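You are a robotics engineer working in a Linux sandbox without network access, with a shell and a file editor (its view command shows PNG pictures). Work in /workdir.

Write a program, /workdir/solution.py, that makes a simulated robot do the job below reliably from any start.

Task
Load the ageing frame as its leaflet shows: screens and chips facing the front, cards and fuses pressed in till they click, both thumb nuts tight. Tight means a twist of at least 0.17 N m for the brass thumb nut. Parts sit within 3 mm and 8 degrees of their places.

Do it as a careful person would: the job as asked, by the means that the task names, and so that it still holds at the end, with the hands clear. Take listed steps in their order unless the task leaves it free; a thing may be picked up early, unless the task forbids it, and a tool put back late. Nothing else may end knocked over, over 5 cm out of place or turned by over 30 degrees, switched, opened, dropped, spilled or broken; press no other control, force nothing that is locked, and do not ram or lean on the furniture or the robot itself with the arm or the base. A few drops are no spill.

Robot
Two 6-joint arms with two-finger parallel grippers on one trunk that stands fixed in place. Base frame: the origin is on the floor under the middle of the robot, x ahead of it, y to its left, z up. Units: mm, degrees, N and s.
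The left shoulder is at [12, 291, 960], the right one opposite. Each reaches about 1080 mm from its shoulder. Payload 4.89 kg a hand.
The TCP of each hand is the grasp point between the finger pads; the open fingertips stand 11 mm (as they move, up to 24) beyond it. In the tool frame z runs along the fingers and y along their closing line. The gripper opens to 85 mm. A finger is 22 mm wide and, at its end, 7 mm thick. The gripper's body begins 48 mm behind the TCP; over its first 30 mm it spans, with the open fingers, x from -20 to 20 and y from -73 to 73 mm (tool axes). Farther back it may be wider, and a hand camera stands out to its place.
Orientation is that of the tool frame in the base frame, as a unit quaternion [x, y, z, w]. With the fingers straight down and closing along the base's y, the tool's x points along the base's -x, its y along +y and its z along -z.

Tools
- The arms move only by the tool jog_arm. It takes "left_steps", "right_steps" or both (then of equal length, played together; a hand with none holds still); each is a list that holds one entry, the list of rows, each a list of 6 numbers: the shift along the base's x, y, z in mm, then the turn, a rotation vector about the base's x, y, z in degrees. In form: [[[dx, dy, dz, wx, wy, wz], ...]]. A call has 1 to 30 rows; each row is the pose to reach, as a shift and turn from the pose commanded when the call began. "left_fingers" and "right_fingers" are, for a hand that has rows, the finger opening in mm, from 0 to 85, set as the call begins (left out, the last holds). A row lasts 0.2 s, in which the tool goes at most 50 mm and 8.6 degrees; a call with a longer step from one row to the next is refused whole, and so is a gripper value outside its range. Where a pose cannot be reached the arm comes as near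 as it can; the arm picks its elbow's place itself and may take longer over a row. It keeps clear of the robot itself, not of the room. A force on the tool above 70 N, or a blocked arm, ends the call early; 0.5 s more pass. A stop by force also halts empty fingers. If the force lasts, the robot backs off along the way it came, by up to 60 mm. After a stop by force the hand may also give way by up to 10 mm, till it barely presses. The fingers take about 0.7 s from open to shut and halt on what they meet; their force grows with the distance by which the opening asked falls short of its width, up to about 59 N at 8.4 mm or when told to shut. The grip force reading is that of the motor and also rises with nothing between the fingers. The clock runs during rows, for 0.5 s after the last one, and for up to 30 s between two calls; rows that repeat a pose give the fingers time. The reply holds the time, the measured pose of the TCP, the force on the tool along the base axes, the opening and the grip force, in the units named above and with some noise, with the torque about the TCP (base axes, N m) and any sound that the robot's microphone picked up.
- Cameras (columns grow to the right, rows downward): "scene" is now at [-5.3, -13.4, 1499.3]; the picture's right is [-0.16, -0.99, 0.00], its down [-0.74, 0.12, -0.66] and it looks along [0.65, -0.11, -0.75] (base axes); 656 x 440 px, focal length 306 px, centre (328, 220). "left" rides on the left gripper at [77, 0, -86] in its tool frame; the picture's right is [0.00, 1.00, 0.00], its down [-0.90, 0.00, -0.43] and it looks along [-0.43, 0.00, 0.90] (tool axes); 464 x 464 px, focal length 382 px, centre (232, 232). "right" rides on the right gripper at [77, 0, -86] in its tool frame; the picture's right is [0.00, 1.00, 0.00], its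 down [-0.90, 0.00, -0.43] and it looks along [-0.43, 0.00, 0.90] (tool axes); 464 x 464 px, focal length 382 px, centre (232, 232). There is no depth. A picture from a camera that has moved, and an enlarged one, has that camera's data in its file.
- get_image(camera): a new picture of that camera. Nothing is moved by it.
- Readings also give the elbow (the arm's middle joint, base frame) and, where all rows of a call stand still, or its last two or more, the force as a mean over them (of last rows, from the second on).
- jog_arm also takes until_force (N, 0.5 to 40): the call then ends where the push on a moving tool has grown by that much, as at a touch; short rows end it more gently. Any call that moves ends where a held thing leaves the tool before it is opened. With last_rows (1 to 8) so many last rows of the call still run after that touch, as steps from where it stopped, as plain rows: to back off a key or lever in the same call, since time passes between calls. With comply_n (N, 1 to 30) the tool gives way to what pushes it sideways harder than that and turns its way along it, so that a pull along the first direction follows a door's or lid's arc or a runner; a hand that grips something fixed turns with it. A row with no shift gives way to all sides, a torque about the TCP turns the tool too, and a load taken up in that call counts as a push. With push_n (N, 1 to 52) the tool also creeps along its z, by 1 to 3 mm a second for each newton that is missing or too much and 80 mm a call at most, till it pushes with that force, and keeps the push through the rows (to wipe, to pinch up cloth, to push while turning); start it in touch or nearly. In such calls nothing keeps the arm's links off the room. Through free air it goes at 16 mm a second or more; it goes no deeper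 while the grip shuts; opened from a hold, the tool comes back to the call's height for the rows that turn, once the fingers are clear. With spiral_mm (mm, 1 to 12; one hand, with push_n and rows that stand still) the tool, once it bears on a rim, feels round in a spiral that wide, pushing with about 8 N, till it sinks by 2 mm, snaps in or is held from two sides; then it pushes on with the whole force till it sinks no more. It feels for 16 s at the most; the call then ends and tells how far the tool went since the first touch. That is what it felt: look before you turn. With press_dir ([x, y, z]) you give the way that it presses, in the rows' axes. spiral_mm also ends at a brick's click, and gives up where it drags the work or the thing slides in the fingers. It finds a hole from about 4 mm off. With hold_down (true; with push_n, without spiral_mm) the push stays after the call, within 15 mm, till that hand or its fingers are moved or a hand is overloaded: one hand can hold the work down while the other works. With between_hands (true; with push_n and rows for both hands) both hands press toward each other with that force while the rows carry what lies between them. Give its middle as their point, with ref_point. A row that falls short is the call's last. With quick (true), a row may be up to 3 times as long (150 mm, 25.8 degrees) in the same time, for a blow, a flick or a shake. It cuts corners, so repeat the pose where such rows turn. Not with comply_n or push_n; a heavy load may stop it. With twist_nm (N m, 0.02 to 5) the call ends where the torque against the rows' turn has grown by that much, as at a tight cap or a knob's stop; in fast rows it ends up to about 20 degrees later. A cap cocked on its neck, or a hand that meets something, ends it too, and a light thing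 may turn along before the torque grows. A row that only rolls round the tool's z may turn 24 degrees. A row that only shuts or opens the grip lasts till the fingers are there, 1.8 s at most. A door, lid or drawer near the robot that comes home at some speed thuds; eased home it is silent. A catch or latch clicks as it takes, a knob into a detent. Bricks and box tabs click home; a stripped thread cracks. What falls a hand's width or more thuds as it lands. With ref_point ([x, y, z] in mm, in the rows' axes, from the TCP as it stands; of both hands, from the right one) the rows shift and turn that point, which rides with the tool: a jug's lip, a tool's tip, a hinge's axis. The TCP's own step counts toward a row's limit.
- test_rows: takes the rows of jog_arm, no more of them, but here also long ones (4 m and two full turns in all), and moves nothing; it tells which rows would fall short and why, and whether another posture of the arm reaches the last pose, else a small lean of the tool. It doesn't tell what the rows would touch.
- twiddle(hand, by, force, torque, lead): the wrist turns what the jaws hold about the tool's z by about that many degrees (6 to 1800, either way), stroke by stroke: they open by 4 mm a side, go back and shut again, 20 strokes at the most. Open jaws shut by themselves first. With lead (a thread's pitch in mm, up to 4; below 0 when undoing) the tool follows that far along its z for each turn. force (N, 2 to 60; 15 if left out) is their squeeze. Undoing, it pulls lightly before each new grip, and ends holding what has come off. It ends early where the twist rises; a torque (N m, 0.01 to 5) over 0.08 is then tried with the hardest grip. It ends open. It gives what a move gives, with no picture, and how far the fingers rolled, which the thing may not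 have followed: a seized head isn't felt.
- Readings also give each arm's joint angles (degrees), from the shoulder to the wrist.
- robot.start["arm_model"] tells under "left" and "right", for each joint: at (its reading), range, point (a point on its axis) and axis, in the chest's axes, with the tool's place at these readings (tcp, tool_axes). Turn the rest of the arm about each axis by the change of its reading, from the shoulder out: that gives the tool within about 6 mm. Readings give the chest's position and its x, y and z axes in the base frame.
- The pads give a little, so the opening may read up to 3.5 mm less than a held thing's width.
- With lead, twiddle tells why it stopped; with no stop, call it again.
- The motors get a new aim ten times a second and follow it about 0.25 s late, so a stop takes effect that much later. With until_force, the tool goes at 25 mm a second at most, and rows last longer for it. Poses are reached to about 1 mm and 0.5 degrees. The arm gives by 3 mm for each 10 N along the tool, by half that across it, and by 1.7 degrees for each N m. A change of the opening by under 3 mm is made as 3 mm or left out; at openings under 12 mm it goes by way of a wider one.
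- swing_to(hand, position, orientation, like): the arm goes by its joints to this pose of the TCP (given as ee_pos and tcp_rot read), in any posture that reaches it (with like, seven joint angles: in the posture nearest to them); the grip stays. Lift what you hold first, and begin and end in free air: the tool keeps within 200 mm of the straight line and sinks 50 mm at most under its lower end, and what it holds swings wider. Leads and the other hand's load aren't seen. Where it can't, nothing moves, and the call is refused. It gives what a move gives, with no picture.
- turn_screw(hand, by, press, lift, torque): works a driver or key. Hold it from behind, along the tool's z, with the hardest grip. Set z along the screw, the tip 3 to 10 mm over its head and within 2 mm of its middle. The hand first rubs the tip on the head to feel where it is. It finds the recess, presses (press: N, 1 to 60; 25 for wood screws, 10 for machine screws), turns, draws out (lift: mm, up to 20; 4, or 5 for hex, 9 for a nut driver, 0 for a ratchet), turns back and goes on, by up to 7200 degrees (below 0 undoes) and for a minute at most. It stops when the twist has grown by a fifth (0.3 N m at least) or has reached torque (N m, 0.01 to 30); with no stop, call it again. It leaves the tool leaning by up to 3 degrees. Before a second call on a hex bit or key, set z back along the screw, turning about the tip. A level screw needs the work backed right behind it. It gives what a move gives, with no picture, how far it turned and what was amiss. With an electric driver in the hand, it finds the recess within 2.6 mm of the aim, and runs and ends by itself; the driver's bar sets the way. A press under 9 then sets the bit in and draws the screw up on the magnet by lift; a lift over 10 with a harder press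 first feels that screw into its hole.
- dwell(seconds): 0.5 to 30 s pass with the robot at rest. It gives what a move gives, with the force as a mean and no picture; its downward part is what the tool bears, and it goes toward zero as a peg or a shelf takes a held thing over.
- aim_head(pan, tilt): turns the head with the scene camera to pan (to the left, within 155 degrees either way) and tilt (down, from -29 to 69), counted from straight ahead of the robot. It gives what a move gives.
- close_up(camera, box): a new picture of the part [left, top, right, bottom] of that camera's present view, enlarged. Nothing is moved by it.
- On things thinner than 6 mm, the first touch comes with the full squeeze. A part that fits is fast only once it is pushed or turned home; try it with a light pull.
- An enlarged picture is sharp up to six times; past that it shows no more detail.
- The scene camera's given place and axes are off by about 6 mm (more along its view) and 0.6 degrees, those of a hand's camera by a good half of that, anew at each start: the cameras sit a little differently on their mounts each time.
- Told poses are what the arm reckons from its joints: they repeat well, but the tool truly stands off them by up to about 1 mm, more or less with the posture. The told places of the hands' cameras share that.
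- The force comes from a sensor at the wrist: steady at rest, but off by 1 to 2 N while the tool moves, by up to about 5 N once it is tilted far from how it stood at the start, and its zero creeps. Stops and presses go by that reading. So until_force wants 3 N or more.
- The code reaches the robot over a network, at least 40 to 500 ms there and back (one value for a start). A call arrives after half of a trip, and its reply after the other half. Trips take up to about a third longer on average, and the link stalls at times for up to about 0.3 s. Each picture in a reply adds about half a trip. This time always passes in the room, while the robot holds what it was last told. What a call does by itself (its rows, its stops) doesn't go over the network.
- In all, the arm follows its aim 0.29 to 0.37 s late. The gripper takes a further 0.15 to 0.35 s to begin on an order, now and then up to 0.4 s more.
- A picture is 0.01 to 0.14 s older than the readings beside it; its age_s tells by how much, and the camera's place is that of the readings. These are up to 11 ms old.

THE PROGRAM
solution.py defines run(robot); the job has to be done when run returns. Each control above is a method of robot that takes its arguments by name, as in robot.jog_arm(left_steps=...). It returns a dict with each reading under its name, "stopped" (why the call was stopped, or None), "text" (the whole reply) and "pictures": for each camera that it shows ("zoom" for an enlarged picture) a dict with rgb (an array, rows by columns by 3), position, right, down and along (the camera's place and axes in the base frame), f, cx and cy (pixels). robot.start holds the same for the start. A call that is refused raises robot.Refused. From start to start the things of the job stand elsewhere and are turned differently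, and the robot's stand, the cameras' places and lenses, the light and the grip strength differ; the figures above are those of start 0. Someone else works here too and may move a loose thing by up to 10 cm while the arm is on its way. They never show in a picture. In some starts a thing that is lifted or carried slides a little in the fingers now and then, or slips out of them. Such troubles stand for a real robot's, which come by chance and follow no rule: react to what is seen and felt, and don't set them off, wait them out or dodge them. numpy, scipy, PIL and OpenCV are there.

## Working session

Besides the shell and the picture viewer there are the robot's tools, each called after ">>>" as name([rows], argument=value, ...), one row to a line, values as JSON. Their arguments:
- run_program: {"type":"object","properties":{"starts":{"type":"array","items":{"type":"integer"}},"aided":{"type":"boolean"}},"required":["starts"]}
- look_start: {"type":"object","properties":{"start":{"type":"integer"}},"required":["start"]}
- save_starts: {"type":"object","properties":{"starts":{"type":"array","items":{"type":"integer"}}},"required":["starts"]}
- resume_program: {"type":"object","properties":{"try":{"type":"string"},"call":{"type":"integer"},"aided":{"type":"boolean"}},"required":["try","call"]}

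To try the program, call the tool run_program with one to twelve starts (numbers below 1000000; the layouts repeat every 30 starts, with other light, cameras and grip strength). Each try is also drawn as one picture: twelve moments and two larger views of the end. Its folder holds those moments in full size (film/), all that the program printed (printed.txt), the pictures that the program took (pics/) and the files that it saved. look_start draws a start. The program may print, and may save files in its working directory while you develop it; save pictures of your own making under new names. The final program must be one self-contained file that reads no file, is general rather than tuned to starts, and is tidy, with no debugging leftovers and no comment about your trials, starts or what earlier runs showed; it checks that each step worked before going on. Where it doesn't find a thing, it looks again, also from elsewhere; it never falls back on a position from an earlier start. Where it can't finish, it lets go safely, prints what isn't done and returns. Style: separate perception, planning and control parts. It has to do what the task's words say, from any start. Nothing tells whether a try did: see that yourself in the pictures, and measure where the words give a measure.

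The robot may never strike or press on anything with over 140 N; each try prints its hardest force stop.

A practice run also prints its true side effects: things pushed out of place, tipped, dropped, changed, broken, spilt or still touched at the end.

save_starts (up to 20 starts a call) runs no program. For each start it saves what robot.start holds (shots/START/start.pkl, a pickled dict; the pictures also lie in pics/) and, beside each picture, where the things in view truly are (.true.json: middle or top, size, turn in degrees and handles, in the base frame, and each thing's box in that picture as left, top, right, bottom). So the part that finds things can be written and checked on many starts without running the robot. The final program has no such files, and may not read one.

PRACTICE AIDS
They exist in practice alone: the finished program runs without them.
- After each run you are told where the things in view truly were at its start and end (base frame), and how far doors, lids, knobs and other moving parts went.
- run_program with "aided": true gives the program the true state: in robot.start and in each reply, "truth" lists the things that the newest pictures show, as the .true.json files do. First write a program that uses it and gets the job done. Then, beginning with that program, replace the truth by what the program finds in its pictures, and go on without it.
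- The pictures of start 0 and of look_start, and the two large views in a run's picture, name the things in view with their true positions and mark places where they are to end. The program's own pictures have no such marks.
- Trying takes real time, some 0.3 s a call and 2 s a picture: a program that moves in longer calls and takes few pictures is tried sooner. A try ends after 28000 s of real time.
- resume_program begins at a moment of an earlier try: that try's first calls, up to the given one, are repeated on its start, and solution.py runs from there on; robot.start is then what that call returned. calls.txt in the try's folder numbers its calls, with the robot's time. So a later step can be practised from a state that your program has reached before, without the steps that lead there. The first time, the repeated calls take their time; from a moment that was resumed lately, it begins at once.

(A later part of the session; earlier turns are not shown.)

```bash
cd /workdir && cat src/30_outline.py src/40_finding.py
```

```text
# ======================================================================================================
# Perception
# ======================================================================================================

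HUES = {"red": (0.0, 11.0), "brown": (21.0, 9.5), "brass": (41.0, 9.0),
        "green": (134.0, 30.0), "blue": (-138.0, 22.0), "purple": (-85.0, 26.0)}
EDGE_STEP = 0.15


def white_balanced(rgb):
    """Scales the colour channels so that the greyish parts of the picture are grey."""
    pixels = rgb[::4, ::4].reshape(-1, 3)
    level, gain = pixels.mean(1), np.ones(3, np.float32)
    for limit in (0.25, 0.12):
        greyish = (np.ptp(pixels * gain, axis=1) < limit * (level + 10)) & (level > 40) & (level < 235)
        if greyish.sum() > 100:
            gain = pixels[greyish].mean() / pixels[greyish].mean(0)
    return rgb * gain


def cue_image(rgb, name):
    """Picture that is high on things of one colour, or on light or dark things."""
    if name in ("light", "dark"):
        return np.log(rgb.mean(2) + 10) * (1 if name == "light" else -1)
    red, green, blue = np.moveaxis(rgb, 2, 0)
    a, b = red - (green + blue) / 2, 0.866 * (green - blue)
    hue, width = HUES[name]
    strength = np.clip((np.hypot(a, b) / (rgb.max(2) + 12) - 0.06) / 0.28, 0, 1)
    return strength * np.exp(-(wrapped(np.degrees(np.arctan2(b, a)) - hue) / width) ** 4)


def stitched(pictures):
    """One picture from enlarged parts of a camera's view; the first is the top left, the last the bottom right."""
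    first, last = pictures[0], pictures[-1]
    size = np.round(np.add(np.shape(last["rgb"])[1::-1], (first["cx"] - last["cx"], first["cy"] - last["cy"])))
    rgb = np.zeros((int(size[1]), int(size[0]), 3), np.uint8)
    for part in pictures:
        grow = first["f"] / part["f"]
        onto = np.array([[grow, 0, first["cx"] - 0.5 - grow * (part["cx"] - 0.5)],
                         [0, grow, first["cy"] - 0.5 - grow * (part["cy"] - 0.5)]])
        left, top = np.maximum(np.round(onto[:, 2]), 0).astype(int)
        rgb[top:, left:] = cv2.warpAffine(np.asarray(part["rgb"], np.uint8), onto, rgb.shape[1::-1],
                                          borderMode=cv2.BORDER_REPLICATE)[top:, left:]
    return dict(first, rgb=rgb)


class View:
    """A picture with its camera: x to the picture's right, y down, z along the line of sight.

    mount and bias correct the camera's told place, in its own axes and in the base's; blind holds boxes
    round the robot, which may be in the way.
    """

    def __init__(self, picture, mount=None, blind=(), bias=None):
        self.rgb = white_balanced(cv2.GaussianBlur(np.asarray(picture["rgb"], np.float32), (0, 0), 0.8))
        axes = np.column_stack([picture[name] for name in ("right", "down", "along")])
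        self.told = np.eye(4)
        self.told[:3, :3] = Rotation.from_matrix(axes).as_matrix()
        self.told[:3, 3] = picture["position"]
        if bias is not None:
            self.told = bias @ self.told
        self.pose = self.told if mount is None else self.told @ mount
        self.f = float(picture["f"])
        self.centre = np.array([picture["cx"], picture["cy"]], float)
        self.size = np.array(self.rgb.shape[1::-1])
        self.blind = list(blind)
        self.cues = {}

    @property
    def eye(self):
        return self.pose[:3, 3]

    def project(self, points, pose=None):
        """Pixel coordinates, with the middle of the first pixel at (0, 0)."""
        pose = self.pose if pose is None else pose
        local = (np.asarray(points, float) - pose[:3, 3]) @ pose[:3, :3]
        return self.centre - 0.5 + self.f * local[..., :2] / np.maximum(local[..., 2:], 1.0)

    def on_plane(self, pixels, height):
        """Where the rays of these pixels meet a level plane."""
        slopes = (np.asarray(pixels, float) + 0.5 - self.centre) / self.f
        rays = np.concatenate([slopes, np.ones(slopes.shape[:-1] + (1,))], -1) @ self.pose[:3, :3].T
        return self.eye + rays * (height - self.eye[2]) / np.minimum(rays[..., 2:], -1e-3)

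    def scale_at(self, point):
        """Pixels per mm at a point."""
        return self.f / max(float((point - self.eye) @ self.pose[:3, 2]), 1.0)

    def shows(self, pixels, margin=2.0):
        return np.all((pixels > margin) & (pixels < self.size - 1 - margin), -1)

    def sees(self, points, hiding=()):
        """Which points lie in the picture with nothing in front of them."""
        return (self.shows(self.project(points), 4.0) & ~blocked(self.eye, points, self.blind, 1.0)
                & ~blocked(self.eye, points, hiding))

    def blind_spots(self, height):
        """Mask of the pixels where the robot hides a level plane."""
        if "blind" not in self.cues:
            columns, rows = np.meshgrid(*(np.arange(2, size, 4) for size in self.size))
            points = self.on_plane(np.column_stack([columns.ravel(), rows.ravel()]), height)
            mask = blocked(self.eye, points, self.blind, 1.0).reshape(rows.shape).astype(np.uint8)
            self.cues["blind"] = cv2.resize(mask, tuple(self.size), interpolation=cv2.INTER_NEAREST) > 0
        return self.cues["blind"]

    def cue(self, name):
        if name not in self.cues:
            self.cues[name] = cue_image(self.rgb, name).astype(np.float32)
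        return self.cues[name]

    def hull(self, solid):
        """Corners of a convex solid's outline, as indices and as pixels."""
        pixels = self.project(solid)
        order = cv2.convexHull(pixels.astype(np.float32), returnPoints=False).ravel()
        return order, pixels[order]

    def silhouette(self, solids):
        mask = np.zeros(self.rgb.shape[:2], np.uint8)
        for solid in solids:
            corners = np.clip(self.hull(solid)[1], -4000, 4000)
            cv2.fillConvexPoly(mask, np.round(corners * 16).astype(np.int32), 1, shift=4)
        return mask > 0


def sample(image, pixels):
    return ndimage.map_coordinates(image, [pixels[..., 1], pixels[..., 0]], order=1, mode="nearest")


def outward_normals(corners):
    sides = np.roll(corners, -1, 0) - corners
    normals = np.column_stack([sides[:, 1], -sides[:, 0]])
    return normals / np.maximum(np.linalg.norm(normals, axis=1, keepdims=True), 1e-9)


def within(corners, pixels, margin):
    normals = outward_normals(corners)
    return np.all(pixels @ normals.T - np.sum(corners * normals, 1) < margin, 1)


def outline_samples(view, solids, spacing=4.0):
    """Points on the joint outline of convex solids, the outline's normal at each in the picture, and its edge's number."""
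    hulls = [view.hull(solid) for solid in solids]
    points, directions, edges = [np.zeros((0, 3))], [np.zeros((0, 2))], [np.zeros(0, int)]
    for k, (order, corners) in enumerate(hulls):
        following, normals = np.roll(np.arange(len(order)), -1), outward_normals(corners)
        spans = np.linalg.norm(corners[following] - corners, axis=1)
        if cv2.contourArea(corners.astype(np.float32)) < spans.sum():
            continue
        counts = np.clip(np.round(spans / spacing), 1, 60).astype(int) * (spans > 1.0)
        side = np.repeat(np.arange(len(order)), counts)
        share = np.concatenate([(np.arange(n) + 0.5) / max(n, 1) for n in counts])[:, None]
        along = (1 - share) * solids[k][order[side]] + share * solids[k][order[following[side]]]
        outside = view.project(along) + 1.5 * normals[side]
        keep = np.ones(len(side), bool)
        for j, (_, other) in enumerate(hulls):
            if j != k:
                keep &= ~within(other, outside, 0.5)
        points.append(along[keep])
        directions.append(normals[side][keep])
        edges.append(100 * k + side[keep])
    return np.concatenate(points), np.concatenate(directions), np.concatenate(edges)


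def steepest_fall(profiles, offsets, weights):
    """Offset and size of the steepest fall in each profile; the offsets lie half a pixel apart."""
    fall = profiles[:, :-4] - profiles[:, 4:]
    best = np.argmax(fall[:, 1:-1] * weights[3:-3], 1) + 1
    rows = np.arange(len(best))
    before, peak, after = fall[rows, best - 1], fall[rows, best], fall[rows, best + 1]
    fraction = np.clip(0.5 * (before - after) / np.minimum(before - 2 * peak + after, -1e-6), -1, 1)
    return offsets[2:-2][best] + 0.5 * fraction, peak


def find_edges(view, cue, pixels, normals, reach):
    """Looks along each normal for the place where the cue falls. Gives its offset and whether it is clear."""
    across = normals[:, None, ::-1] * (1, -1)

    def profiles(image, middles, offsets):
        lines = middles[:, None] + offsets[None, :, None] * normals[:, None]
        return sum(sample(image, lines + k * across) for k in (-1.2, 0.0, 1.2)) / 3

    offsets = np.arange(-reach - 2.0, reach + 2.01, 0.5)
    levels = profiles(view.cue(cue), pixels, offsets)
    rough, fall = steepest_fall(np.minimum(2 * levels, 1) if cue in HUES else levels, offsets,
                                np.exp(-0.5 * (offsets / (reach + 1.0)) ** 2))
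    offsets = np.arange(-3.5, 3.51, 0.5)
    colours = np.stack([profiles(view.rgb[..., c], pixels + rough[:, None] * normals, offsets)
                        for c in range(3)], -1)
    contrast = colours[:, :4].mean(1) - colours[:, -4:].mean(1)
    fine, _ = steepest_fall(np.einsum("nkc,nc->nk", colours, contrast), offsets, np.ones(len(offsets)))
    return rough + fine, fall > EDGE_STEP


class Fit:
    """Result of an outline fit: its values and pose, the share of the outline that was found, and how much was sought.

    merit weighs what was found against what wasn't and against unlikely values, to choose between fits.
    """

    def __init__(self, values, pose, support=0.0, count=0):
        self.values, self.pose, self.support, self.count = values, pose, support, count
        self.merit = -0.35 * count


def fit_outline(views, model, pose_at, spread, reaches, hiding=(), camera=None, start=None, per_edge=60):
    """Moves a model till its outline lies on the edges in the pictures.

    model(eye) gives the convex solids to look for, by cue, from an eye in the model's own frame.
    pose_at(values) gives its pose, and camera(values, view) that of a camera which depends on the values too.
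    spread is how far each value may lie from 0; reaches are the search ranges in mm, one for each round.
    However long an edge is, it counts for no more than per_edge points.
    """
    spread = np.asarray(spread, float)
    values, fit = np.zeros(len(spread)) if start is None else start, None
    for reach in reaches:
        pose, marks, shares, sought = pose_at(values), [], [np.zeros(0)], 0
        for view in views:
            if camera:
                view.pose = camera(values, view)
            for cue, solids in model(carry(inverse(pose), view.eye)).items():
                points, normals, edges = outline_samples(view, carried(pose, solids))
                seen = view.sees(points, hiding)
                if not seen.any():
                    continue
                points, normals, edges = points[seen], normals[seen], edges[seen]
                share = np.minimum(per_edge / np.bincount(edges)[edges], 1.0)
                pixels, scale = view.project(points), view.scale_at(points.mean(0))
                offsets, clear = find_edges(view, cue, pixels, normals, max(reach * scale, 2.0))
                targets = np.sum(pixels * normals, 1) + offsets
                marks.append((view, carry(inverse(pose), points[clear]), normals[clear], targets[clear], scale))
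                shares.append(share[clear])
                sought += share.sum()
        shares = np.concatenate(shares)
        if len(shares) < 10:
            return Fit(values, pose, 0.0, sought)

        def misses(trial):
            moved = pose_at(trial)
            return np.concatenate([
                (np.sum(view.project(carry(moved, own), camera(trial, view) if camera else None) * normals, 1)
                 - targets) / scale for view, own, normals, targets, scale in marks])

        tolerance = max(0.25 * reach, 0.2)
        miss = misses(values)
        slopes = np.column_stack([(misses(values + 0.01 * unit) - miss) / 0.01 for unit in np.eye(len(values))])
        for _ in range(4):
            weights = shares / (1 + (miss / tolerance) ** 2) / (4 * tolerance) ** 2
            values = values - np.linalg.solve(slopes.T @ (slopes * weights[:, None]) + np.diag(spread ** -2.0),
                                              slopes.T @ (weights * miss) + values / spread ** 2)
            miss = misses(values)
        fit = Fit(values, pose_at(values), float(shares @ (np.abs(miss) < 0.7)) / sought, sought)
        fit.merit += float(shares @ np.exp(-0.5 * (miss / 0.45) ** 2) - 2 * np.sum((values / spread) ** 2))
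    if camera:
        for view in views:
            view.pose = camera(values, view)
    return fit
def from_above(views, points):
    """Brightness at a grid of points on a plane, as the mean over the views that show each."""
    total, weight = np.zeros(points.shape[:2]), np.full(points.shape[:2], 1e-3)
    for view in views:
        pixels = view.project(points).astype(np.float32)
        open_sight = (~view.blind_spots(points[0, 0, 2])).astype(np.float32)
        seen = cv2.remap(open_sight, pixels, None, cv2.INTER_LINEAR)
        total += seen * cv2.remap(view.cue("light") - np.median(view.cue("light")), pixels, None, cv2.INTER_LINEAR)
        weight += seen
    return (total / weight).astype(np.float32)


def find_frame(views, centre, radius, yaws, cell):
    """Rough pose of the frame: matches its white top and black sockets in the view from above."""
    def cells(half):
        return np.arange(-half, half + 0.1, cell)

    xs, ys = np.meshgrid(cells(FRAME_HALF[0] + 12), cells(FRAME_HALF[1] + 12))
    template = np.where((abs(xs) < FRAME_HALF[0]) & (abs(ys) < FRAME_HALF[1]), 0.0, -0.7)
    for socket in SOCKETS:
        low, high = socket.min(0), socket.max(0)
        template[(xs > low[0]) & (xs < high[0]) & (ys > low[1]) & (ys < high[1])] = -1.5
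    template = cv2.GaussianBlur(template.astype(np.float32), (0, 0), 1.0)
    xs, ys = np.meshgrid(cells(FRAME_HALF[0] + 12 + radius), cells(FRAME_HALF[1] + 12 + radius))
    grid = np.stack([xs, ys, np.full(xs.shape, 3.0)], -1)
    best_score, best_pose = -1.0, None
    for yaw in yaws:
        pose = placed(centre, yaw)
        matches = cv2.matchTemplate(from_above(views, carry(pose, grid)), template, cv2.TM_CCOEFF_NORMED)
        _, score, _, (column, row) = cv2.minMaxLoc(matches)
        if score > best_score:
            best_score, best_pose = score, pose @ shift(column * cell - radius, row * cell - radius)
    return best_pose, best_score


def calibrate_on_frame(views, frame, frame_spread, mount_spread, hiding, mount_shift=(0, 0, 0)):
    """Fits the frame's pose, and the error of a camera's told place, to the sockets' outlines."""
    fit = fit_outline(views, lambda eye: {"dark": SOCKETS}, lambda values: frame @ placed(values[:3], values[3]),
                      np.r_[frame_spread, np.repeat(mount_spread, 3)], (7, 5, 4, 3, 2, 1, 1), hiding,
                      lambda values, view: view.told @ nudge(values[4:]), np.r_[np.zeros(4), mount_shift, np.zeros(3)])
    return fit, nudge(fit.values[4:])


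def fuse_rack_candidates(view, bench, cell=2.0):
    """Rough poses of what looks like the fuses' rack, a narrow white plate square to the frame; the likeliest first."""
    low, high = bench.AREA.min(0), bench.AREA.max(0)
    xs, ys = np.meshgrid(np.arange(low[0], high[0], cell), np.arange(low[1], 150, cell))
    above = from_above([view], carry(bench.ground, np.stack([xs, ys, np.full(xs.shape, RACK_FLOOR)], -1)))
    half_x, half_y = FUSE_RACK[0].max(0)[:2]

    def at(image, offset):
        return ndimage.shift(image, -offset[1::-1] / cell, order=1, mode="nearest")

    def step(outward, distance, span):
        fall = np.clip(at(above, -3 * outward) - at(above, 3 * outward), -0.25, 0.25)
        window = np.where(outward[:2] == 0, int(span / cell) | 1, 1)
        return at(cv2.blur(fall, tuple(window.tolist())), outward * distance)

    scores = (np.minimum(step(X, half_x, 2 * half_y), step(-X, half_x, 2 * half_y))
              + 0.25 * (step(Y, half_y, 2 * half_x) + step(-Y, half_y, 2 * half_x)))
    scores[(abs(xs) < FRAME_HALF[0] + half_x) & (abs(ys) < FRAME_HALF[1] + half_y)] = 0
    peaks = np.argwhere((scores == ndimage.maximum_filter(scores, int(50 / cell))) & (scores > 0.08))
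    found = []
    for peak in map(tuple, peaks):
        fit, holders = refine_fuse_rack([view], bench.ground @ shift(xs[peak], ys[peak]), bench.obstacles())
        found.append((scores[peak] + 0.3 * fit.support + 0.1 * holders, fit.pose))
        log('rack candidate', bench.local(fit.pose[:3, 3]), scores[peak], fit.support, holders)  #dev
    return [pose for _, pose in sorted(found, key=lambda each: -each[0])[:5]]


def refine_fuse_rack(views, rack, hiding):
    """Fits the fuses' rack. Also counts the holders that show a standing fuse or an empty slot."""
    def standing(view, y):
        spots = carry(rack @ shift(0, y, FUSE_IN_HOLDER), FUSE.spots)
        return sample(view.cue(FUSE.cue), view.project(spots)).mean() > 0.6

    def empty(view, y):
        slot, *rims = (brightness(view, carry(rack, box(range(-5, 6), [y + aside], [11]))) for aside in (0, -4, 4))
        return min(rims) - slot > 0.25

    model = {"light": [FUSE_RACK_TOP], "dark": FUSE_RACK_SCREWS}
    for reaches in ((4, 3, 2), (2, 1)):
        fit = fit_outline(views, lambda eye: model, lambda values: rack @ placed((*values[:2], 0), values[2]),
                          (3, 3, 0.3), reaches, hiding + carried(rack, FUSE_RACK_HOLDERS), per_edge=20)
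        rack = fit.pose
        model[FUSE.cue] = [FUSE.coloured[0] + (0, y, FUSE_IN_HOLDER) for y in FUSE_HOLDERS
                           if all(standing(view, y) for view in views)]
    return fit, sum(any(standing(view, y) or empty(view, y) for view in views) for y in FUSE_HOLDERS)


def find_leaflet(view, bench):
    """Pose of the leaflet that stands behind the frame, by the step in brightness along its lower edges."""
    half, lean = LEAFLET_WIDTH / 2, turn(X * -LEAFLET_LEAN)
    edges = [(np.linspace((-half, 0, 0), (half, 0, 0), 30), Z)]
    edges += [(np.linspace((side * half, 0, 5), (side * half, 0, 70), 8), -side * X) for side in (-1, 1)]
    offsets = box(np.arange(-150, 150, 4.0), np.arange(130, 330, 3.0), [0]) @ bench.ground[:3, :3].T
    best_score, best_pose = 0.0, None
    for yaw in np.arange(-9, 9.1, 1.5):
        pose, score = bench.ground @ turn(Z * yaw), 0.0
        for points, inward in edges:
            inside, outside = (sample(view.cue("light"), view.project(offsets[:, None] + carry(pose @ lean, each)))
                               for each in (points + 3.5 * inward, points - 3.5 * inward))
            score = score + np.clip(inside - outside, -0.3, 0.3).mean(1) * (1.0 if inward is Z else 0.4)
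        if score.max() > best_score:
            best_score, best_pose = score.max(), shift(*offsets[score.argmax()]) @ pose
    log('leaflet', bench.local(best_pose[:3, 3]), yaw_of(best_pose), best_score)  #dev
    return best_pose if best_score > 0.2 else None


def stands_in_holder(kind, pose):
    return (kind in HOLDERS or kind is FUSE) and tilt_of(pose) < 30


def match_part(view, kind, evidence, anchor, stances, bench):
    """Best place for a part round a pixel. evidence is 1 on its colour, -1 off it and 0 where hidden."""
    best_score, best_pose = -1.0, None
    for stance in stances:
        rise = carry(stance, kind.middle)[2]
        spot = view.on_plane(anchor, bench.height + rise)
        if not stands_in_holder(kind, stance):
            spot = view.on_plane(anchor, bench.support(spot) + rise)
        pose = shift(*(spot - carry(stance, kind.middle))) @ stance
        outlines = [view.hull(solid)[1] for solid in carried(pose, kind.coloured)]
        low, high = np.concatenate(outlines).min(0), np.concatenate(outlines).max(0)
        coarse = max(1, int(length(high - low) / 70))
        border = max(2, int(2.5 * view.scale_at(spot) / coarse))
        corner = np.floor(low / coarse).astype(int) - border
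        body = np.zeros(np.ceil(high / coarse).astype(int)[::-1] + border + 1 - corner[::-1], np.uint8)
        for k, outline in enumerate(outlines):
            cv2.fillConvexPoly(body, np.round(((outline + 0.5) / coarse - 0.5 - corner) * 16).astype(np.int32), 1,
                               shift=4)
            if k < len(kind.badge):
                badge = body.copy()
        ring = cv2.dilate(body, np.ones((2 * border + 1,) * 2, np.uint8)) - body
        template = (badge / max(badge.sum(), 1) - 0.4 * ring / max(ring.sum(), 1)).astype(np.float32)
        slack = int(0.6 * max(body.shape))
        to_window = np.array([[1 / coarse, 0, 0.5 / coarse - 0.5 - corner[0] + slack],
                              [0, 1 / coarse, 0.5 / coarse - 0.5 - corner[1] + slack]])
        window = cv2.warpAffine(evidence, to_window, (body.shape[1] + 2 * slack, body.shape[0] + 2 * slack))
        _, score, _, peak = cv2.minMaxLoc(cv2.matchTemplate(window, template, cv2.TM_CCORR))
        if score / 1.4 > best_score:
            found = view.on_plane(anchor + (np.array(peak) - slack) * coarse, spot[2])
            best_score, best_pose = score / 1.4, shift(*(found - spot)) @ pose
    return best_pose, best_score


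def find_parts(view, kind, bench, known):
    """Rough poses of the parts of one kind that a picture shows besides the known solids, with their scores."""
    hidden = view.blind_spots(bench.height) | ndimage.binary_dilation(view.silhouette(known), iterations=2)
    colour = (view.cue(kind.cue) > 0.5) & ~hidden
    evidence = np.where(hidden, 0, np.where(colour, 1, -1)).astype(np.float32)
    sides = np.sort(np.ptp(np.concatenate(kind.badge), axis=0))
    face = sides[2] * sides[1]
    labels = ndimage.label(colour)[0]
    blobs = [np.argwhere(labels[window] == k + 1)[:, ::-1] + (window[1].start, window[0].start)
             for k, window in enumerate(ndimage.find_objects(labels))]
    found = []
    for pixels in sorted(blobs, key=len, reverse=True)[:40]:
        for _ in range(kind.count):
            pixels = pixels[evidence[pixels[:, 1], pixels[:, 0]] > 0]
            if len(pixels) < 10:
                break
            anchor = pixels[np.argmin(np.linalg.norm(pixels - pixels.mean(0), axis=1))].astype(float)
            spot = view.on_plane(anchor, bench.height + kind.middle[2])
            area = len(pixels) / view.scale_at(spot) ** 2
            if not 0.15 * face < area < 16 * face or not bench.is_work_area(view, spot):
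                break
            pose, score = match_part(view, kind, evidence, anchor, bench.stances(kind, spot), bench)
            if score < 0.5:
                break
            found.append((pose, score))
            evidence[cv2.dilate(view.silhouette(carried(pose, kind.coloured)).astype(np.uint8), np.ones((3, 3))) > 0] = 0
    return found


def refine_part(views, kind, pose, pivot, spread, hiding=(), reaches=(5, 3, 2, 1, 1), **options):
    """Fits a part's exact pose. spread is the doubt about its shift and turn along the pivot's axes."""
    in_pivot = inverse(pivot) @ pose
    return fit_outline(views, kind.model, lambda values: pivot @ nudge(values) @ in_pivot, spread, reaches,
                       list(hiding) + (carried(pose, kind.plain) if kind in (CRADLE, FUSE) else []), **options)


def brightness(view, points):
    seen = view.sees(points)
    return float(np.median(sample(view.cue("light"), view.project(points[seen])))) if seen.any() else np.nan


def facing(view, kind, pose):
    """How well a picture shows what tells a part's ends apart: a cradle's dark post, the sides of a fuse's blades."""
    if kind is CRADLE:
        return -brightness(view, carry(pose, filling(kind.plain[0])))
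    across, sides = np.arange(-10, 10.1, 0.25), np.unique(np.array(FUSE_BLADES)[..., 0])
    points = carry(pose, box(across, [0], (1.5, 2.5, 3.5, 4.5)))
    if view.sees(points).mean() < 0.8:
        return np.nan
    levels = sample(view.cue("light"), view.project(points)).reshape(len(across), -1)
    steps = np.log(ndimage.maximum_filter1d(np.abs(np.median(levels[4:] - levels[:-4], axis=1)), 3) + 0.02)
    return max(np.interp(sides + aside, across[2:-2], steps).mean() for aside in np.arange(-2, 2.1, 0.25))


def resting_pose(views, kind, rough, hiding):
    """Exact pose of a part that rests somewhere, with its ends told apart. Two views also give its slant."""
    upright = tilt_of(rough) < 45
    spread = (5, 5, 0.2, 0.2, 0.2, 6) if upright else (5, 5, 0.5, 3, 3, 8)
    if kind in (PATTERN_CARD, DRIVER_CARD, DISPLAY) and upright:
        spread = (5, 5, 0.2, 2.5, 0.5, 1.5)
    if len(views) > 1:
        spread = (5, 5, 3, 10, 10, 8)
    options = [rough]
    if kind is CRADLE:
        options.append(rough @ turn(Z * 180))
    if kind is FUSE and not upright:
        options.append(rough @ shift(*kind.middle) @ turn(Y * 180) @ shift(*-kind.middle))
    pivot = placed(carry(rough, kind.middle), yaw_of(rough))
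    fits = [refine_part(views, kind, option, pivot, spread, hiding) for option in options]
    if len(fits) > 1:
        lead = np.nansum([facing(view, kind, fits[1].pose) - facing(view, kind, fits[0].pose) for view in views])
        log('facing', kind.name, lead, fits[0].support, fits[1].support)  #dev
        if lead + fits[1].support - fits[0].support > 0:
            return fits[1]
    return fits[0]


def held_pose(views, kind, tool, held, width, hiding):
    """Pose of a part between the pads: about where it was taken, unless it shows to have slid in their plane.

    views are the hand's picture and the scene's. Each camera's place is corrected a little along with it.
    """
    pivot, pose = tool @ shift(z=tip_reach(width) - 5), tool @ held
    places = [view.pose for view in views]

    def camera(values, view):
        k = views.index(view)
        return places[k] @ shift(*values[6 + 2 * k:8 + 2 * k])

    def fitted(spread, reaches, start=(0, 0, 0)):
        return refine_part(views, kind, pose, pivot, np.r_[spread, 0.4, 0.1, 0.45, 0.45], hiding, reaches, camera=camera,
                           per_edge=12, start=np.r_[start[0], 0, start[1], 0, start[2], np.zeros(5)])

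    best = taken = fitted((0.3, 0.05, 0.3, 1.0, 0.6, 0.4), (1.5, 1, 1))
    slid = max((fitted((1.5, 0.05, 3.5, 1.0, 4.0, 0.4), (3, 2, 1, 1), start)
                for start in itertools.product((0, 3, -3), (0, 4, 8, -3), (0, 8, -8))), key=lambda fit: fit.merit)
    log('  as taken', taken.values, taken.support, taken.count, taken.merit)  #dev
    log('  slid', slid.values, slid.support, slid.count, slid.merit)  #dev
    if slid.merit > taken.merit + 4:
        best = slid
    for view in views:
        view.pose = camera(best.values, view)
    return best


def seated_pose(view, kind, place, hiding):
    """Pose of a part that should sit at a place: just there, unless it shows to be off."""
    there, off = (refine_part([view], kind, place, place @ shift(*kind.middle), spread, hiding, reaches, per_edge=12)
                  for spread, reaches in (((0.7, 0.7, 0.6, 1, 1, 0.6), (1.5, 1, 1)), ((3, 2, 3, 2, 4, 1.5), (5, 3, 2, 1, 1))))
    return off if off.merit > there.merit + 2 else there


def sits_at(place, pose):
    """Whether a part's pose is within the job's tolerance of its place."""
    off = step_between(place, pose)
    return length(off[:3]) < 3.0 and length(off[3:]) < 7.0


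def frame_as_seen(view, frame, hiding):
    """The frame's pose by the sockets in one picture, which cancels that camera's errors."""
    pivot = placed(view.on_plane(view.size / 2, frame[2, 3]), yaw_of(frame))
    in_pivot = inverse(pivot) @ frame
    return fit_outline([view], lambda eye: {"dark": SOCKETS},
                       lambda values: pivot @ placed((*values[:2], 0), values[2]) @ in_pivot, (1, 1, 0.2), (2, 1, 1), hiding)
```

```bash
cd /workdir && cat src/45_bench.py src/52_grips.py src/55_routes.py
```

```text
class Thing:
    """One part, where it was last seen. views are close pictures of it there; failed lists grips that went wrong."""

    def __init__(self, kind, pose, score=1.0):
        self.kind, self.pose, self.score = kind, pose, score
        self.fitted = False
        self.studied = False
        self.views = []
        self.failed = []

    @property
    def middle(self):
        return carry(self.pose, self.kind.middle)

    @property
    def lies(self):
        return tilt_of(self.pose) > 30

    def solids(self):
        return carried(self.pose, self.kind.bulk)


def surroundings(thing, margin):
    """Points that span a part with a margin round it."""
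    points = np.concatenate(thing.solids())
    return np.concatenate([points + margin * step for step in (X, -X, Y, -Y)])


class Bench:
    """What is known of the bench: the frame, the racks, the leaflet and the parts.

    ROOM is the bench's top and the wall behind it. AREA is where parts are looked for, round the frame. The hands
    stay clear of the kit that stands to its right, and of the bench's back as long as the leaflet's place isn't known.
    """

    AREA = np.array([(-430, -240, 0), (390, -240, 0), (390, 440, 0), (-430, 440, 0)], float)
    NEIGHBOUR = [box((330, 900), (-35, 440), (0, 25)), box((340, 900), (-22, 40), (0, 175)),
                 box((520, 900), (-260, 440), (0, 175)), box((280, 900), (190, 440), (0, 300))]
    BACK = [box((-260, 280), (180, 440), (0, 300))]
    ROOM = [block(0, 0, 3000, 3000, (-40, 0)), box((-1500, 1500), (440, 540), (0, 1500))]

    def __init__(self, frame):
        self.frame = frame
        self.things, self.holders = [], []
        self.fuse_rack = self.leaflet = None
        self.last_loss = frame[:3, 3]
        self.surveyed = False

    @property
    def ground(self):
        """The frame's pose, let down onto the bench."""
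        return self.frame @ shift(z=-FRAME_HEIGHT)

    @property
    def height(self):
        return self.frame[2, 3] - FRAME_HEIGHT

    def local(self, point):
        return carry(inverse(self.frame), point)

    def racks(self):
        solids = [solid for kind, pose in self.holders for solid in carried(pose, HOLDERS[kind])]
        return solids + ([] if self.fuse_rack is None else carried(self.fuse_rack, FUSE_RACK))

    def obstacles(self, but=(), unknown=False):
        """Boxes round everything but these things; with unknown, also round the places to stay out of."""
        solids = carried(self.ground, self.ROOM) + carried(self.frame, [FRAME_BODY] + SOCKETS + STUDS + PEGS) + self.racks()
        if self.leaflet is not None:
            solids += carried(self.leaflet, LEAFLET)
        if unknown:
            solids += carried(self.ground, self.NEIGHBOUR + (self.BACK if self.leaflet is None else []))
        return solids + [solid for thing in self.things if thing not in but for solid in thing.solids()]

    def support(self, point):
        """Height of the bench, the frame or the rack's plate under a point."""
        plates = [carry(pose, HOLDERS[kind][0]) for kind, pose in self.holders] + [carry(self.frame, FRAME_BODY)]
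        if self.fuse_rack is not None:
            plates.append(carry(self.fuse_rack, FUSE_RACK[0]))
        middles, axes, halves = box_frames(plates)
        under = np.all(np.abs(np.einsum("nkc,nc->nk", axes, point - middles))[:, :2] < halves[:, :2], 1)
        return float(np.max((middles + halves)[under, 2], initial=self.height))

    def is_work_area(self, view, point):
        """Whether a point lies on the kit's part of the bench, and isn't seen as a picture on the leaflet."""
        place = self.local(point)[:2]
        hiding = carried(self.ground, self.BACK) if self.leaflet is None else carried(self.leaflet, LEAFLET[:1])
        return (np.all((place > self.AREA[0, :2]) & (place < self.AREA[2, :2]))
                and not blocked(view.eye, point[None], hiding + carried(self.ground, self.NEIGHBOUR[:2]))[0])

    def stances(self, kind, point):
        """Ways in which a part may rest near a point, as poses over the surface that bears it."""
        square = turn(Z * yaw_of(self.frame))
        if kind in HOLDERS:
            return [square @ shift(z=RACK_FLOOR)]
        if kind is NUT:
            return [np.eye(4)]
        step = {BAR: 2.0, CRADLE: 6.0, FUSE: 12.0}[kind]
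        spins = [square @ turn(Z * yaw) for yaw in np.arange(0, kind.period, step)]
        if kind is not FUSE:
            return spins
        lying = [spin @ shift(z=2.6) @ turn(X * 90.0) for spin in spins]
        at_holder = self.fuse_rack is None or any(
            length((carry(self.fuse_rack, (0, y, 0)) - point)[:2]) < 12 for y in FUSE_HOLDERS)
        return lying + ([square @ shift(z=FUSE_IN_HOLDER)] if at_holder else [])

    def laid_flat(self, kind, pose):
        """A lying part's pose, laid flat on what is under its middle."""
        middle, normal = carry(pose, kind.middle), pose[:3, 1] * np.sign(pose[2, 1])
        height = self.support(middle) + np.ptp(kind.bulk[0][:, 1]) / 2
        level = Rotation.align_vectors([Z], [normal])[0].as_rotvec(degrees=True)
        return shift(*middle[:2], height) @ turn(level) @ shift(*-middle) @ pose

    def settled(self, kind, pose):
        """A part's pose, laid flat if it nearly lies so."""
        if kind is not FUSE or abs(pose[2, 1]) < np.cos(np.radians(8)):
            return pose
        flat = self.laid_flat(kind, pose)
        return flat if length(carry(flat, kind.middle) - carry(pose, kind.middle)) < 1.5 else pose

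    def loose(self, kind):
        return [thing for thing in self.things if thing.kind is kind and not thing.fitted]

    def missing(self):
        return [kind for kind in KINDS if sum(thing.kind is kind for thing in self.things) < kind.count]

    def lose(self, thing):
        self.things.remove(thing)
        self.last_loss, self.surveyed = thing.middle, False

    def agreement(self, view, thing):
        """What share of a part is in sight, and on what share of that its colour shows."""
        points = carry(thing.pose, thing.kind.spots)
        seen = view.sees(points, self.obstacles([thing]))
        if thing.kind is DISPLAY and abs(carry(inverse(thing.pose), view.eye)[1]) < 0.12 * length(view.eye - points[0]):
            seen[:] = False
        shown = sample(view.cue(thing.kind.cue), view.project(points[seen])) > 0.4
        return float(seen.mean()), float(shown.sum() / max(len(shown), 1))

    def update(self, view, kinds=KINDS):
        """Takes in what a picture shows of the loose parts: drops those that are gone, and adds new ones."""
        for kind in kinds:
            for thing in self.loose(kind):
                in_sight, shown = self.agreement(view, thing)
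                if in_sight > 0.3 and shown < 0.4:
                    log('gone', kind.name, self.local(thing.middle), in_sight, shown)  #dev
                    self.lose(thing)
            missing = kind.count - sum(thing.kind is kind for thing in self.things)
            if missing <= 0:
                continue
            known = [solid for thing in self.things if thing.kind.cue == kind.cue
                     for solid in carried(thing.pose, thing.kind.coloured)]
            found = []
            for rough, score in find_parts(view, kind, self, known):
                fit = resting_pose([view], kind, rough, self.obstacles())
                found.append(Thing(kind, self.settled(kind, fit.pose) if fit.support > 0.3 else rough, score + fit.support))
                log('found', kind.name, self.local(found[-1].middle), yaw_of(fit.pose), tilt_of(fit.pose), 'score', score, fit.support)  #dev
            self.things += [thing for thing in sorted(found, key=lambda each: -each.score) if thing.score > 1.1][:missing]
        for thing in self.things:
            if not any(length(pose[:3, 3] - thing.pose[:3, 3]) < 15 for _, pose in self.holders):
                self.note_holder(thing)

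    def note_holder(self, thing):
        """Notes the piece of rack that a card or a display stands in."""
        if thing.kind in HOLDERS and not thing.lies and thing.pose[2, 3] < self.height + 2 * RACK_FLOOR:
            pose = placed(thing.pose[:3, 3], yaw_of(self.frame))
            self.holders = [each for each in self.holders if length(each[1][:3, 3] - pose[:3, 3]) > 15]
            self.holders.append((thing.kind, pose))
class Grip:
    """A way to hold a part: pose is the tool's pose in the part's frame.

    The fingers close on point, along the part's y when spin is 0, and reach past it by bite. A lean
    above 0 raises the camera's side; aside moves the pads toward the camera. play is the room at each pad
    before the fingers close. With by_touch, the fingertips feel for the surface that the part lies on.
    """

    def __init__(self, point, spin, lean, bite, width, play=5.0, cost=0.0, aside=0.0, by_touch=False):
        self.pose = (shift(*point) @ turn(Z * spin) @ turn(Y * lean) @ FINGERS_DOWN
                     @ shift(aside, 0, bite - tip_reach(width)))
        self.width, self.opening, self.cost, self.by_touch = width, width + 2 * play, cost, by_touch
        self.least_width = max(width / 2, width - 3)
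        self.label = (tuple(point), spin, lean, play)  #dev


class Pinch:
    """A makeshift grip that only serves to lift a part out of a tight spot. The part may turn in it."""

    by_touch, least_width = True, 3.0

    def __init__(self, pose, width, opening, cost):
        self.pose, self.width, self.opening, self.cost = pose, width, opening, cost
        self.label = ('pinch', width, opening, cost)  #dev


FACES, EDGES = (0, 180), (90, -90)
LEANS = (0, 10, -10, 20, -20, 28, -28, 35, -35, 42, -42)


def flat_grips(width, depth, height, leans, play, cost):
    """Grips by the edges of a part that lies on a face: the fingertips reach down to depth below its middle plane.

    At a lean of 90 the tool stands square on the face; otherwise a corner of each pad holds the part, at height.
    Below 45 the same grip can then hold the part upright.
    """
    grips = []
    for spin, lean in itertools.product(EDGES, leans):
        under = -depth * np.sign(spin) * np.sign(lean)
        aside = 0.0 if abs(lean) == 90 else -11.0 * np.sign(lean) * np.sign(90 - abs(lean))
        grips.append(Grip((0, under, height), spin, lean, 0, width, play, cost, aside, True))
    return grips


def card_grips(width):
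    return ([Grip((0, 0, 39), spin, lean, 8, 8, 4.5) for spin in FACES for lean in LEANS]
            + [Grip((0, 0, 28), spin, lean, 9, width, 4, 3.0) for spin in EDGES for lean in LEANS])


GRIPS = {
    PATTERN_CARD: card_grips(52.0),
    DRIVER_CARD: card_grips(34.0),
    FUSE: ([Grip((0, 0, 14), spin, lean, 4.5 - abs(lean) / 9, 5, 4) for spin in FACES for lean in LEANS[:5]]
           + [Grip((0, 0, 14), spin, lean, 4.5 - abs(lean) / 9, 19, 3, 1.0) for spin in EDGES for lean in LEANS[:7]]
           + flat_grips(19, 1.8, 14.5, (-35, -40), 3, 0.0)
           + flat_grips(19, 1.8, 13, (90, -90), 3, 0.0)
           + flat_grips(19, 1.8, 13, (-50, -60, 60, -75, 75, 105, -105, 120, -120, 135), 3, 0.5)),
    BAR: [Grip((x, 0, 1), spin, 0, 0, 16, 5, abs(x) / 20) for spin in FACES for x in (0, 30, -30, 60, -60)],
    NUT: [Grip((0, 0, 4.5), spin, 0, 0, 23, 5) for spin in range(0, 360, 30)],
    CRADLE: ([Grip((x, 0, 9), spin, lean, 6.5 - abs(lean) / 6, 20, 4, abs(x) / 20)
              for spin in FACES for x in (0, -25) for lean in LEANS[:7]]
             + [Grip((40, -6.25, 42), spin, lean, 8, 14, 4, 4.0) for spin in EDGES for lean in LEANS[:7]]
             + [Grip((40, -6.25, 42), spin, lean, 8, 7.5, 5, 6.0) for spin in FACES for lean in LEANS[:7]]),
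    DISPLAY: [Grip((2, 0, 38), spin, lean, 8, 2.3, 5.5, spin / 60) for spin in FACES for lean in LEANS[:7]],
}


def squeeze(points):
    """How the pads would close on a part, which is given as points from the middle of the fingertips, in the tool's axes.

    Gives the risk that it escapes, the middle and the width of what they hold, and the opening that it needs; or None.
    """
    held, rims, passed = (points[(abs(points[:, 0]) < 11 - inset) & (points[:, 2] < -inset)] for inset in (1.8, 0, -1.5))
    if len(held) < 0.03 * len(points):
        return None
    low, high = held[:, 1].min(), held[:, 1].max()
    first, second = held[held[:, 1] < low + 0.6][:, ::2], held[held[:, 1] > high - 0.6][:, ::2]
    skew = np.linalg.norm(first[:, None] - second, axis=2).min() / max(high - low, 1.0)
    wedge = (np.ptp(rims[:, 1]) - (high - low)) / 1.8
    if skew > 0.5 or wedge > 1.0 or high - low < 4:
        return None
    middle = (low + high) / 2
    risk = 10 * skew + 4 * wedge + 4 / np.sqrt(min(len(first), len(second))) + 3 * (1 - len(held) / len(points))
    return risk, middle, np.ptp(rims[:, 1]), 2 * (np.abs(passed[:, 1] - middle).max() + 2.5)


def pinches(thing, floor, obstacles):
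    """Makeshift grips on a small part that lies on or near a floor: the safest for each attitude of the tool."""
    body = np.concatenate([box(*(np.linspace(low, high, int(high - low) + 2) for low, high in zip(solid.min(0), solid.max(0))))
                           for solid in thing.kind.bulk])
    body = carry(thing.pose, body)
    near = [solid for solid in obstacles if clearance([solid], thing.solids(), 45.0) < 45.0]
    found = []
    for yaw, lean, roll in itertools.product(range(0, 180, 10), (0, 25, -25, 42, -42), (0, 12, -12)):
        lowest = 11 * np.sin(np.radians(abs(lean))) + 20 * np.sin(np.radians(abs(roll)))
        attitude, holds = turn(Y * lean) @ turn(X * roll) @ FINGERS_DOWN, []
        for aside, height in itertools.product(np.arange(-14, 15, 1.5), np.arange(0.5, 6, 1.0)):
            tips = placed((*thing.middle[:2], floor), yaw) @ shift(aside, 0, lowest + height) @ attitude
            hold = squeeze(carry(inverse(tips), body))
            if hold:
                risk, middle, width, opening = hold
                holds.append((risk + (height + abs(lean) / 3 + abs(roll) / 2) / 10,
                              tips @ shift(0, middle, -tip_reach(width)), width, opening))
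        for risk, tool, width, opening in sorted(holds, key=lambda hold: hold[0]):
            fingers = finger_solids(width) + finger_solids(opening)
            if all(clearance(carried(raised(tool, rise), fingers), near, 2.0) > 0.3 + rise for rise in (0.9, 0.0)):
                found += [Pinch(inverse(thing.pose) @ tool @ turn(Z * spin), width, opening, risk) for spin in FACES]
                break
    return sorted(found, key=lambda pinch: pinch.cost)


def hover_pose(tool, distance=55.0):
    """Pose short of a grip, from which the hand's camera has the part in its middle."""
    return tool @ shift(z=-distance)


def viewpoint(chain, camera_seat, point, yaw, lean, distance):
    """Pose of a tool whose camera looks at a point from a distance. It leans toward the arm's shoulder."""
    outward = np.radians(chain.bearing(point))
    attitude = turn(np.array([np.sin(outward), -np.cos(outward), 0]) * lean) @ turn(Z * yaw) @ FINGERS_DOWN
    return shift(*point) @ attitude @ shift(*-carry(camera_seat, Z * distance))


def over(tool, height):
    """Pose from which the open fingers come down on a grip: above it, in the plane of the pads."""
    upward = Z - tool[:3, 1] * tool[2, 1]
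    return shift(*upward * height / length(upward)) @ tool
def paced(poses, stride):
    """Rows along the straight stretches between poses, none longer than the stride or than the arm can turn."""
    steps = [step_between(start, end) for start, end in zip(poses, poses[1:])]
    ends = np.cumsum([0.0] + [max(length(step[:3]) / stride, length(step[3:]) / 8.0, 1e-6) for step in steps])
    rows = []
    for mark in np.linspace(0, ends[-1], int(np.ceil(ends[-1])) + 1)[1:]:
        k = min(int(np.searchsorted(ends, mark)), len(steps)) - 1
        rows.append(stepped(poses[k], steps[k] * (mark - ends[k]) / (ends[k + 1] - ends[k])))
    return rows


def raised(pose, height):
    return shift(z=height) @ pose


def find_route(chain, start, end, carrying, obstacles, floor, margin=15.0):
    """The way up, across and down from start to end, as low as the tool's boxes stay clear, or None.

    A long way keeps them above the floor if it can, since something may have been moved onto it.
    """
    def lifted(pose, level):
        rise = max(level - pose[2, 3], 0.0)
        inward = (chain.points[0] - pose[:3, 3]) * (1, 1, 0)
        for share in (0.0, 0.4, 1.0):
            via = shift(*(Z * rise + share * rise * inward / length(inward))) @ pose
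            joints = chain.solve(via, relaxed=True)
            if joints is not None:
                return via, joints
        return None, None

    tightest = min(margin / 2, *(clearance(carried(pose, carrying), obstacles) - 1.0 for pose in (start, end)))
    levels = min(start[2, 3], end[2, 3]) + np.r_[0:121:12, 145, 180, 230, 300]
    if length((end - start)[:2, 3]) > 70:
        least = floor + max(pose[2, 3] - np.concatenate(carried(pose, carrying))[:, 2].min() for pose in (start, end))
        levels = np.r_[max(least, levels[0]), levels[levels > max(least, levels[0])], levels[levels < least][::-1]]
    for needed, level in itertools.product((margin, tightest), levels):
        (up, first), (over, last) = lifted(start, level), lifted(end, level)
        if up is None or over is None:
            continue
        count = int(max(length(up[:3, 3] - over[:3, 3]) / 15, np.abs(last - first).max() / 6)) + 1
        joints = np.linspace(first, last, count + 1)
        across = [up] + [chain.forward(each)[0] for each in joints[1:-1]] + [over]
        if all(clearance(carried(pose, carrying) + chain.solids(each), obstacles) >= needed
               for pose, each in zip(across, joints)):
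            return [start, up], across, [over, end]
    return None
```

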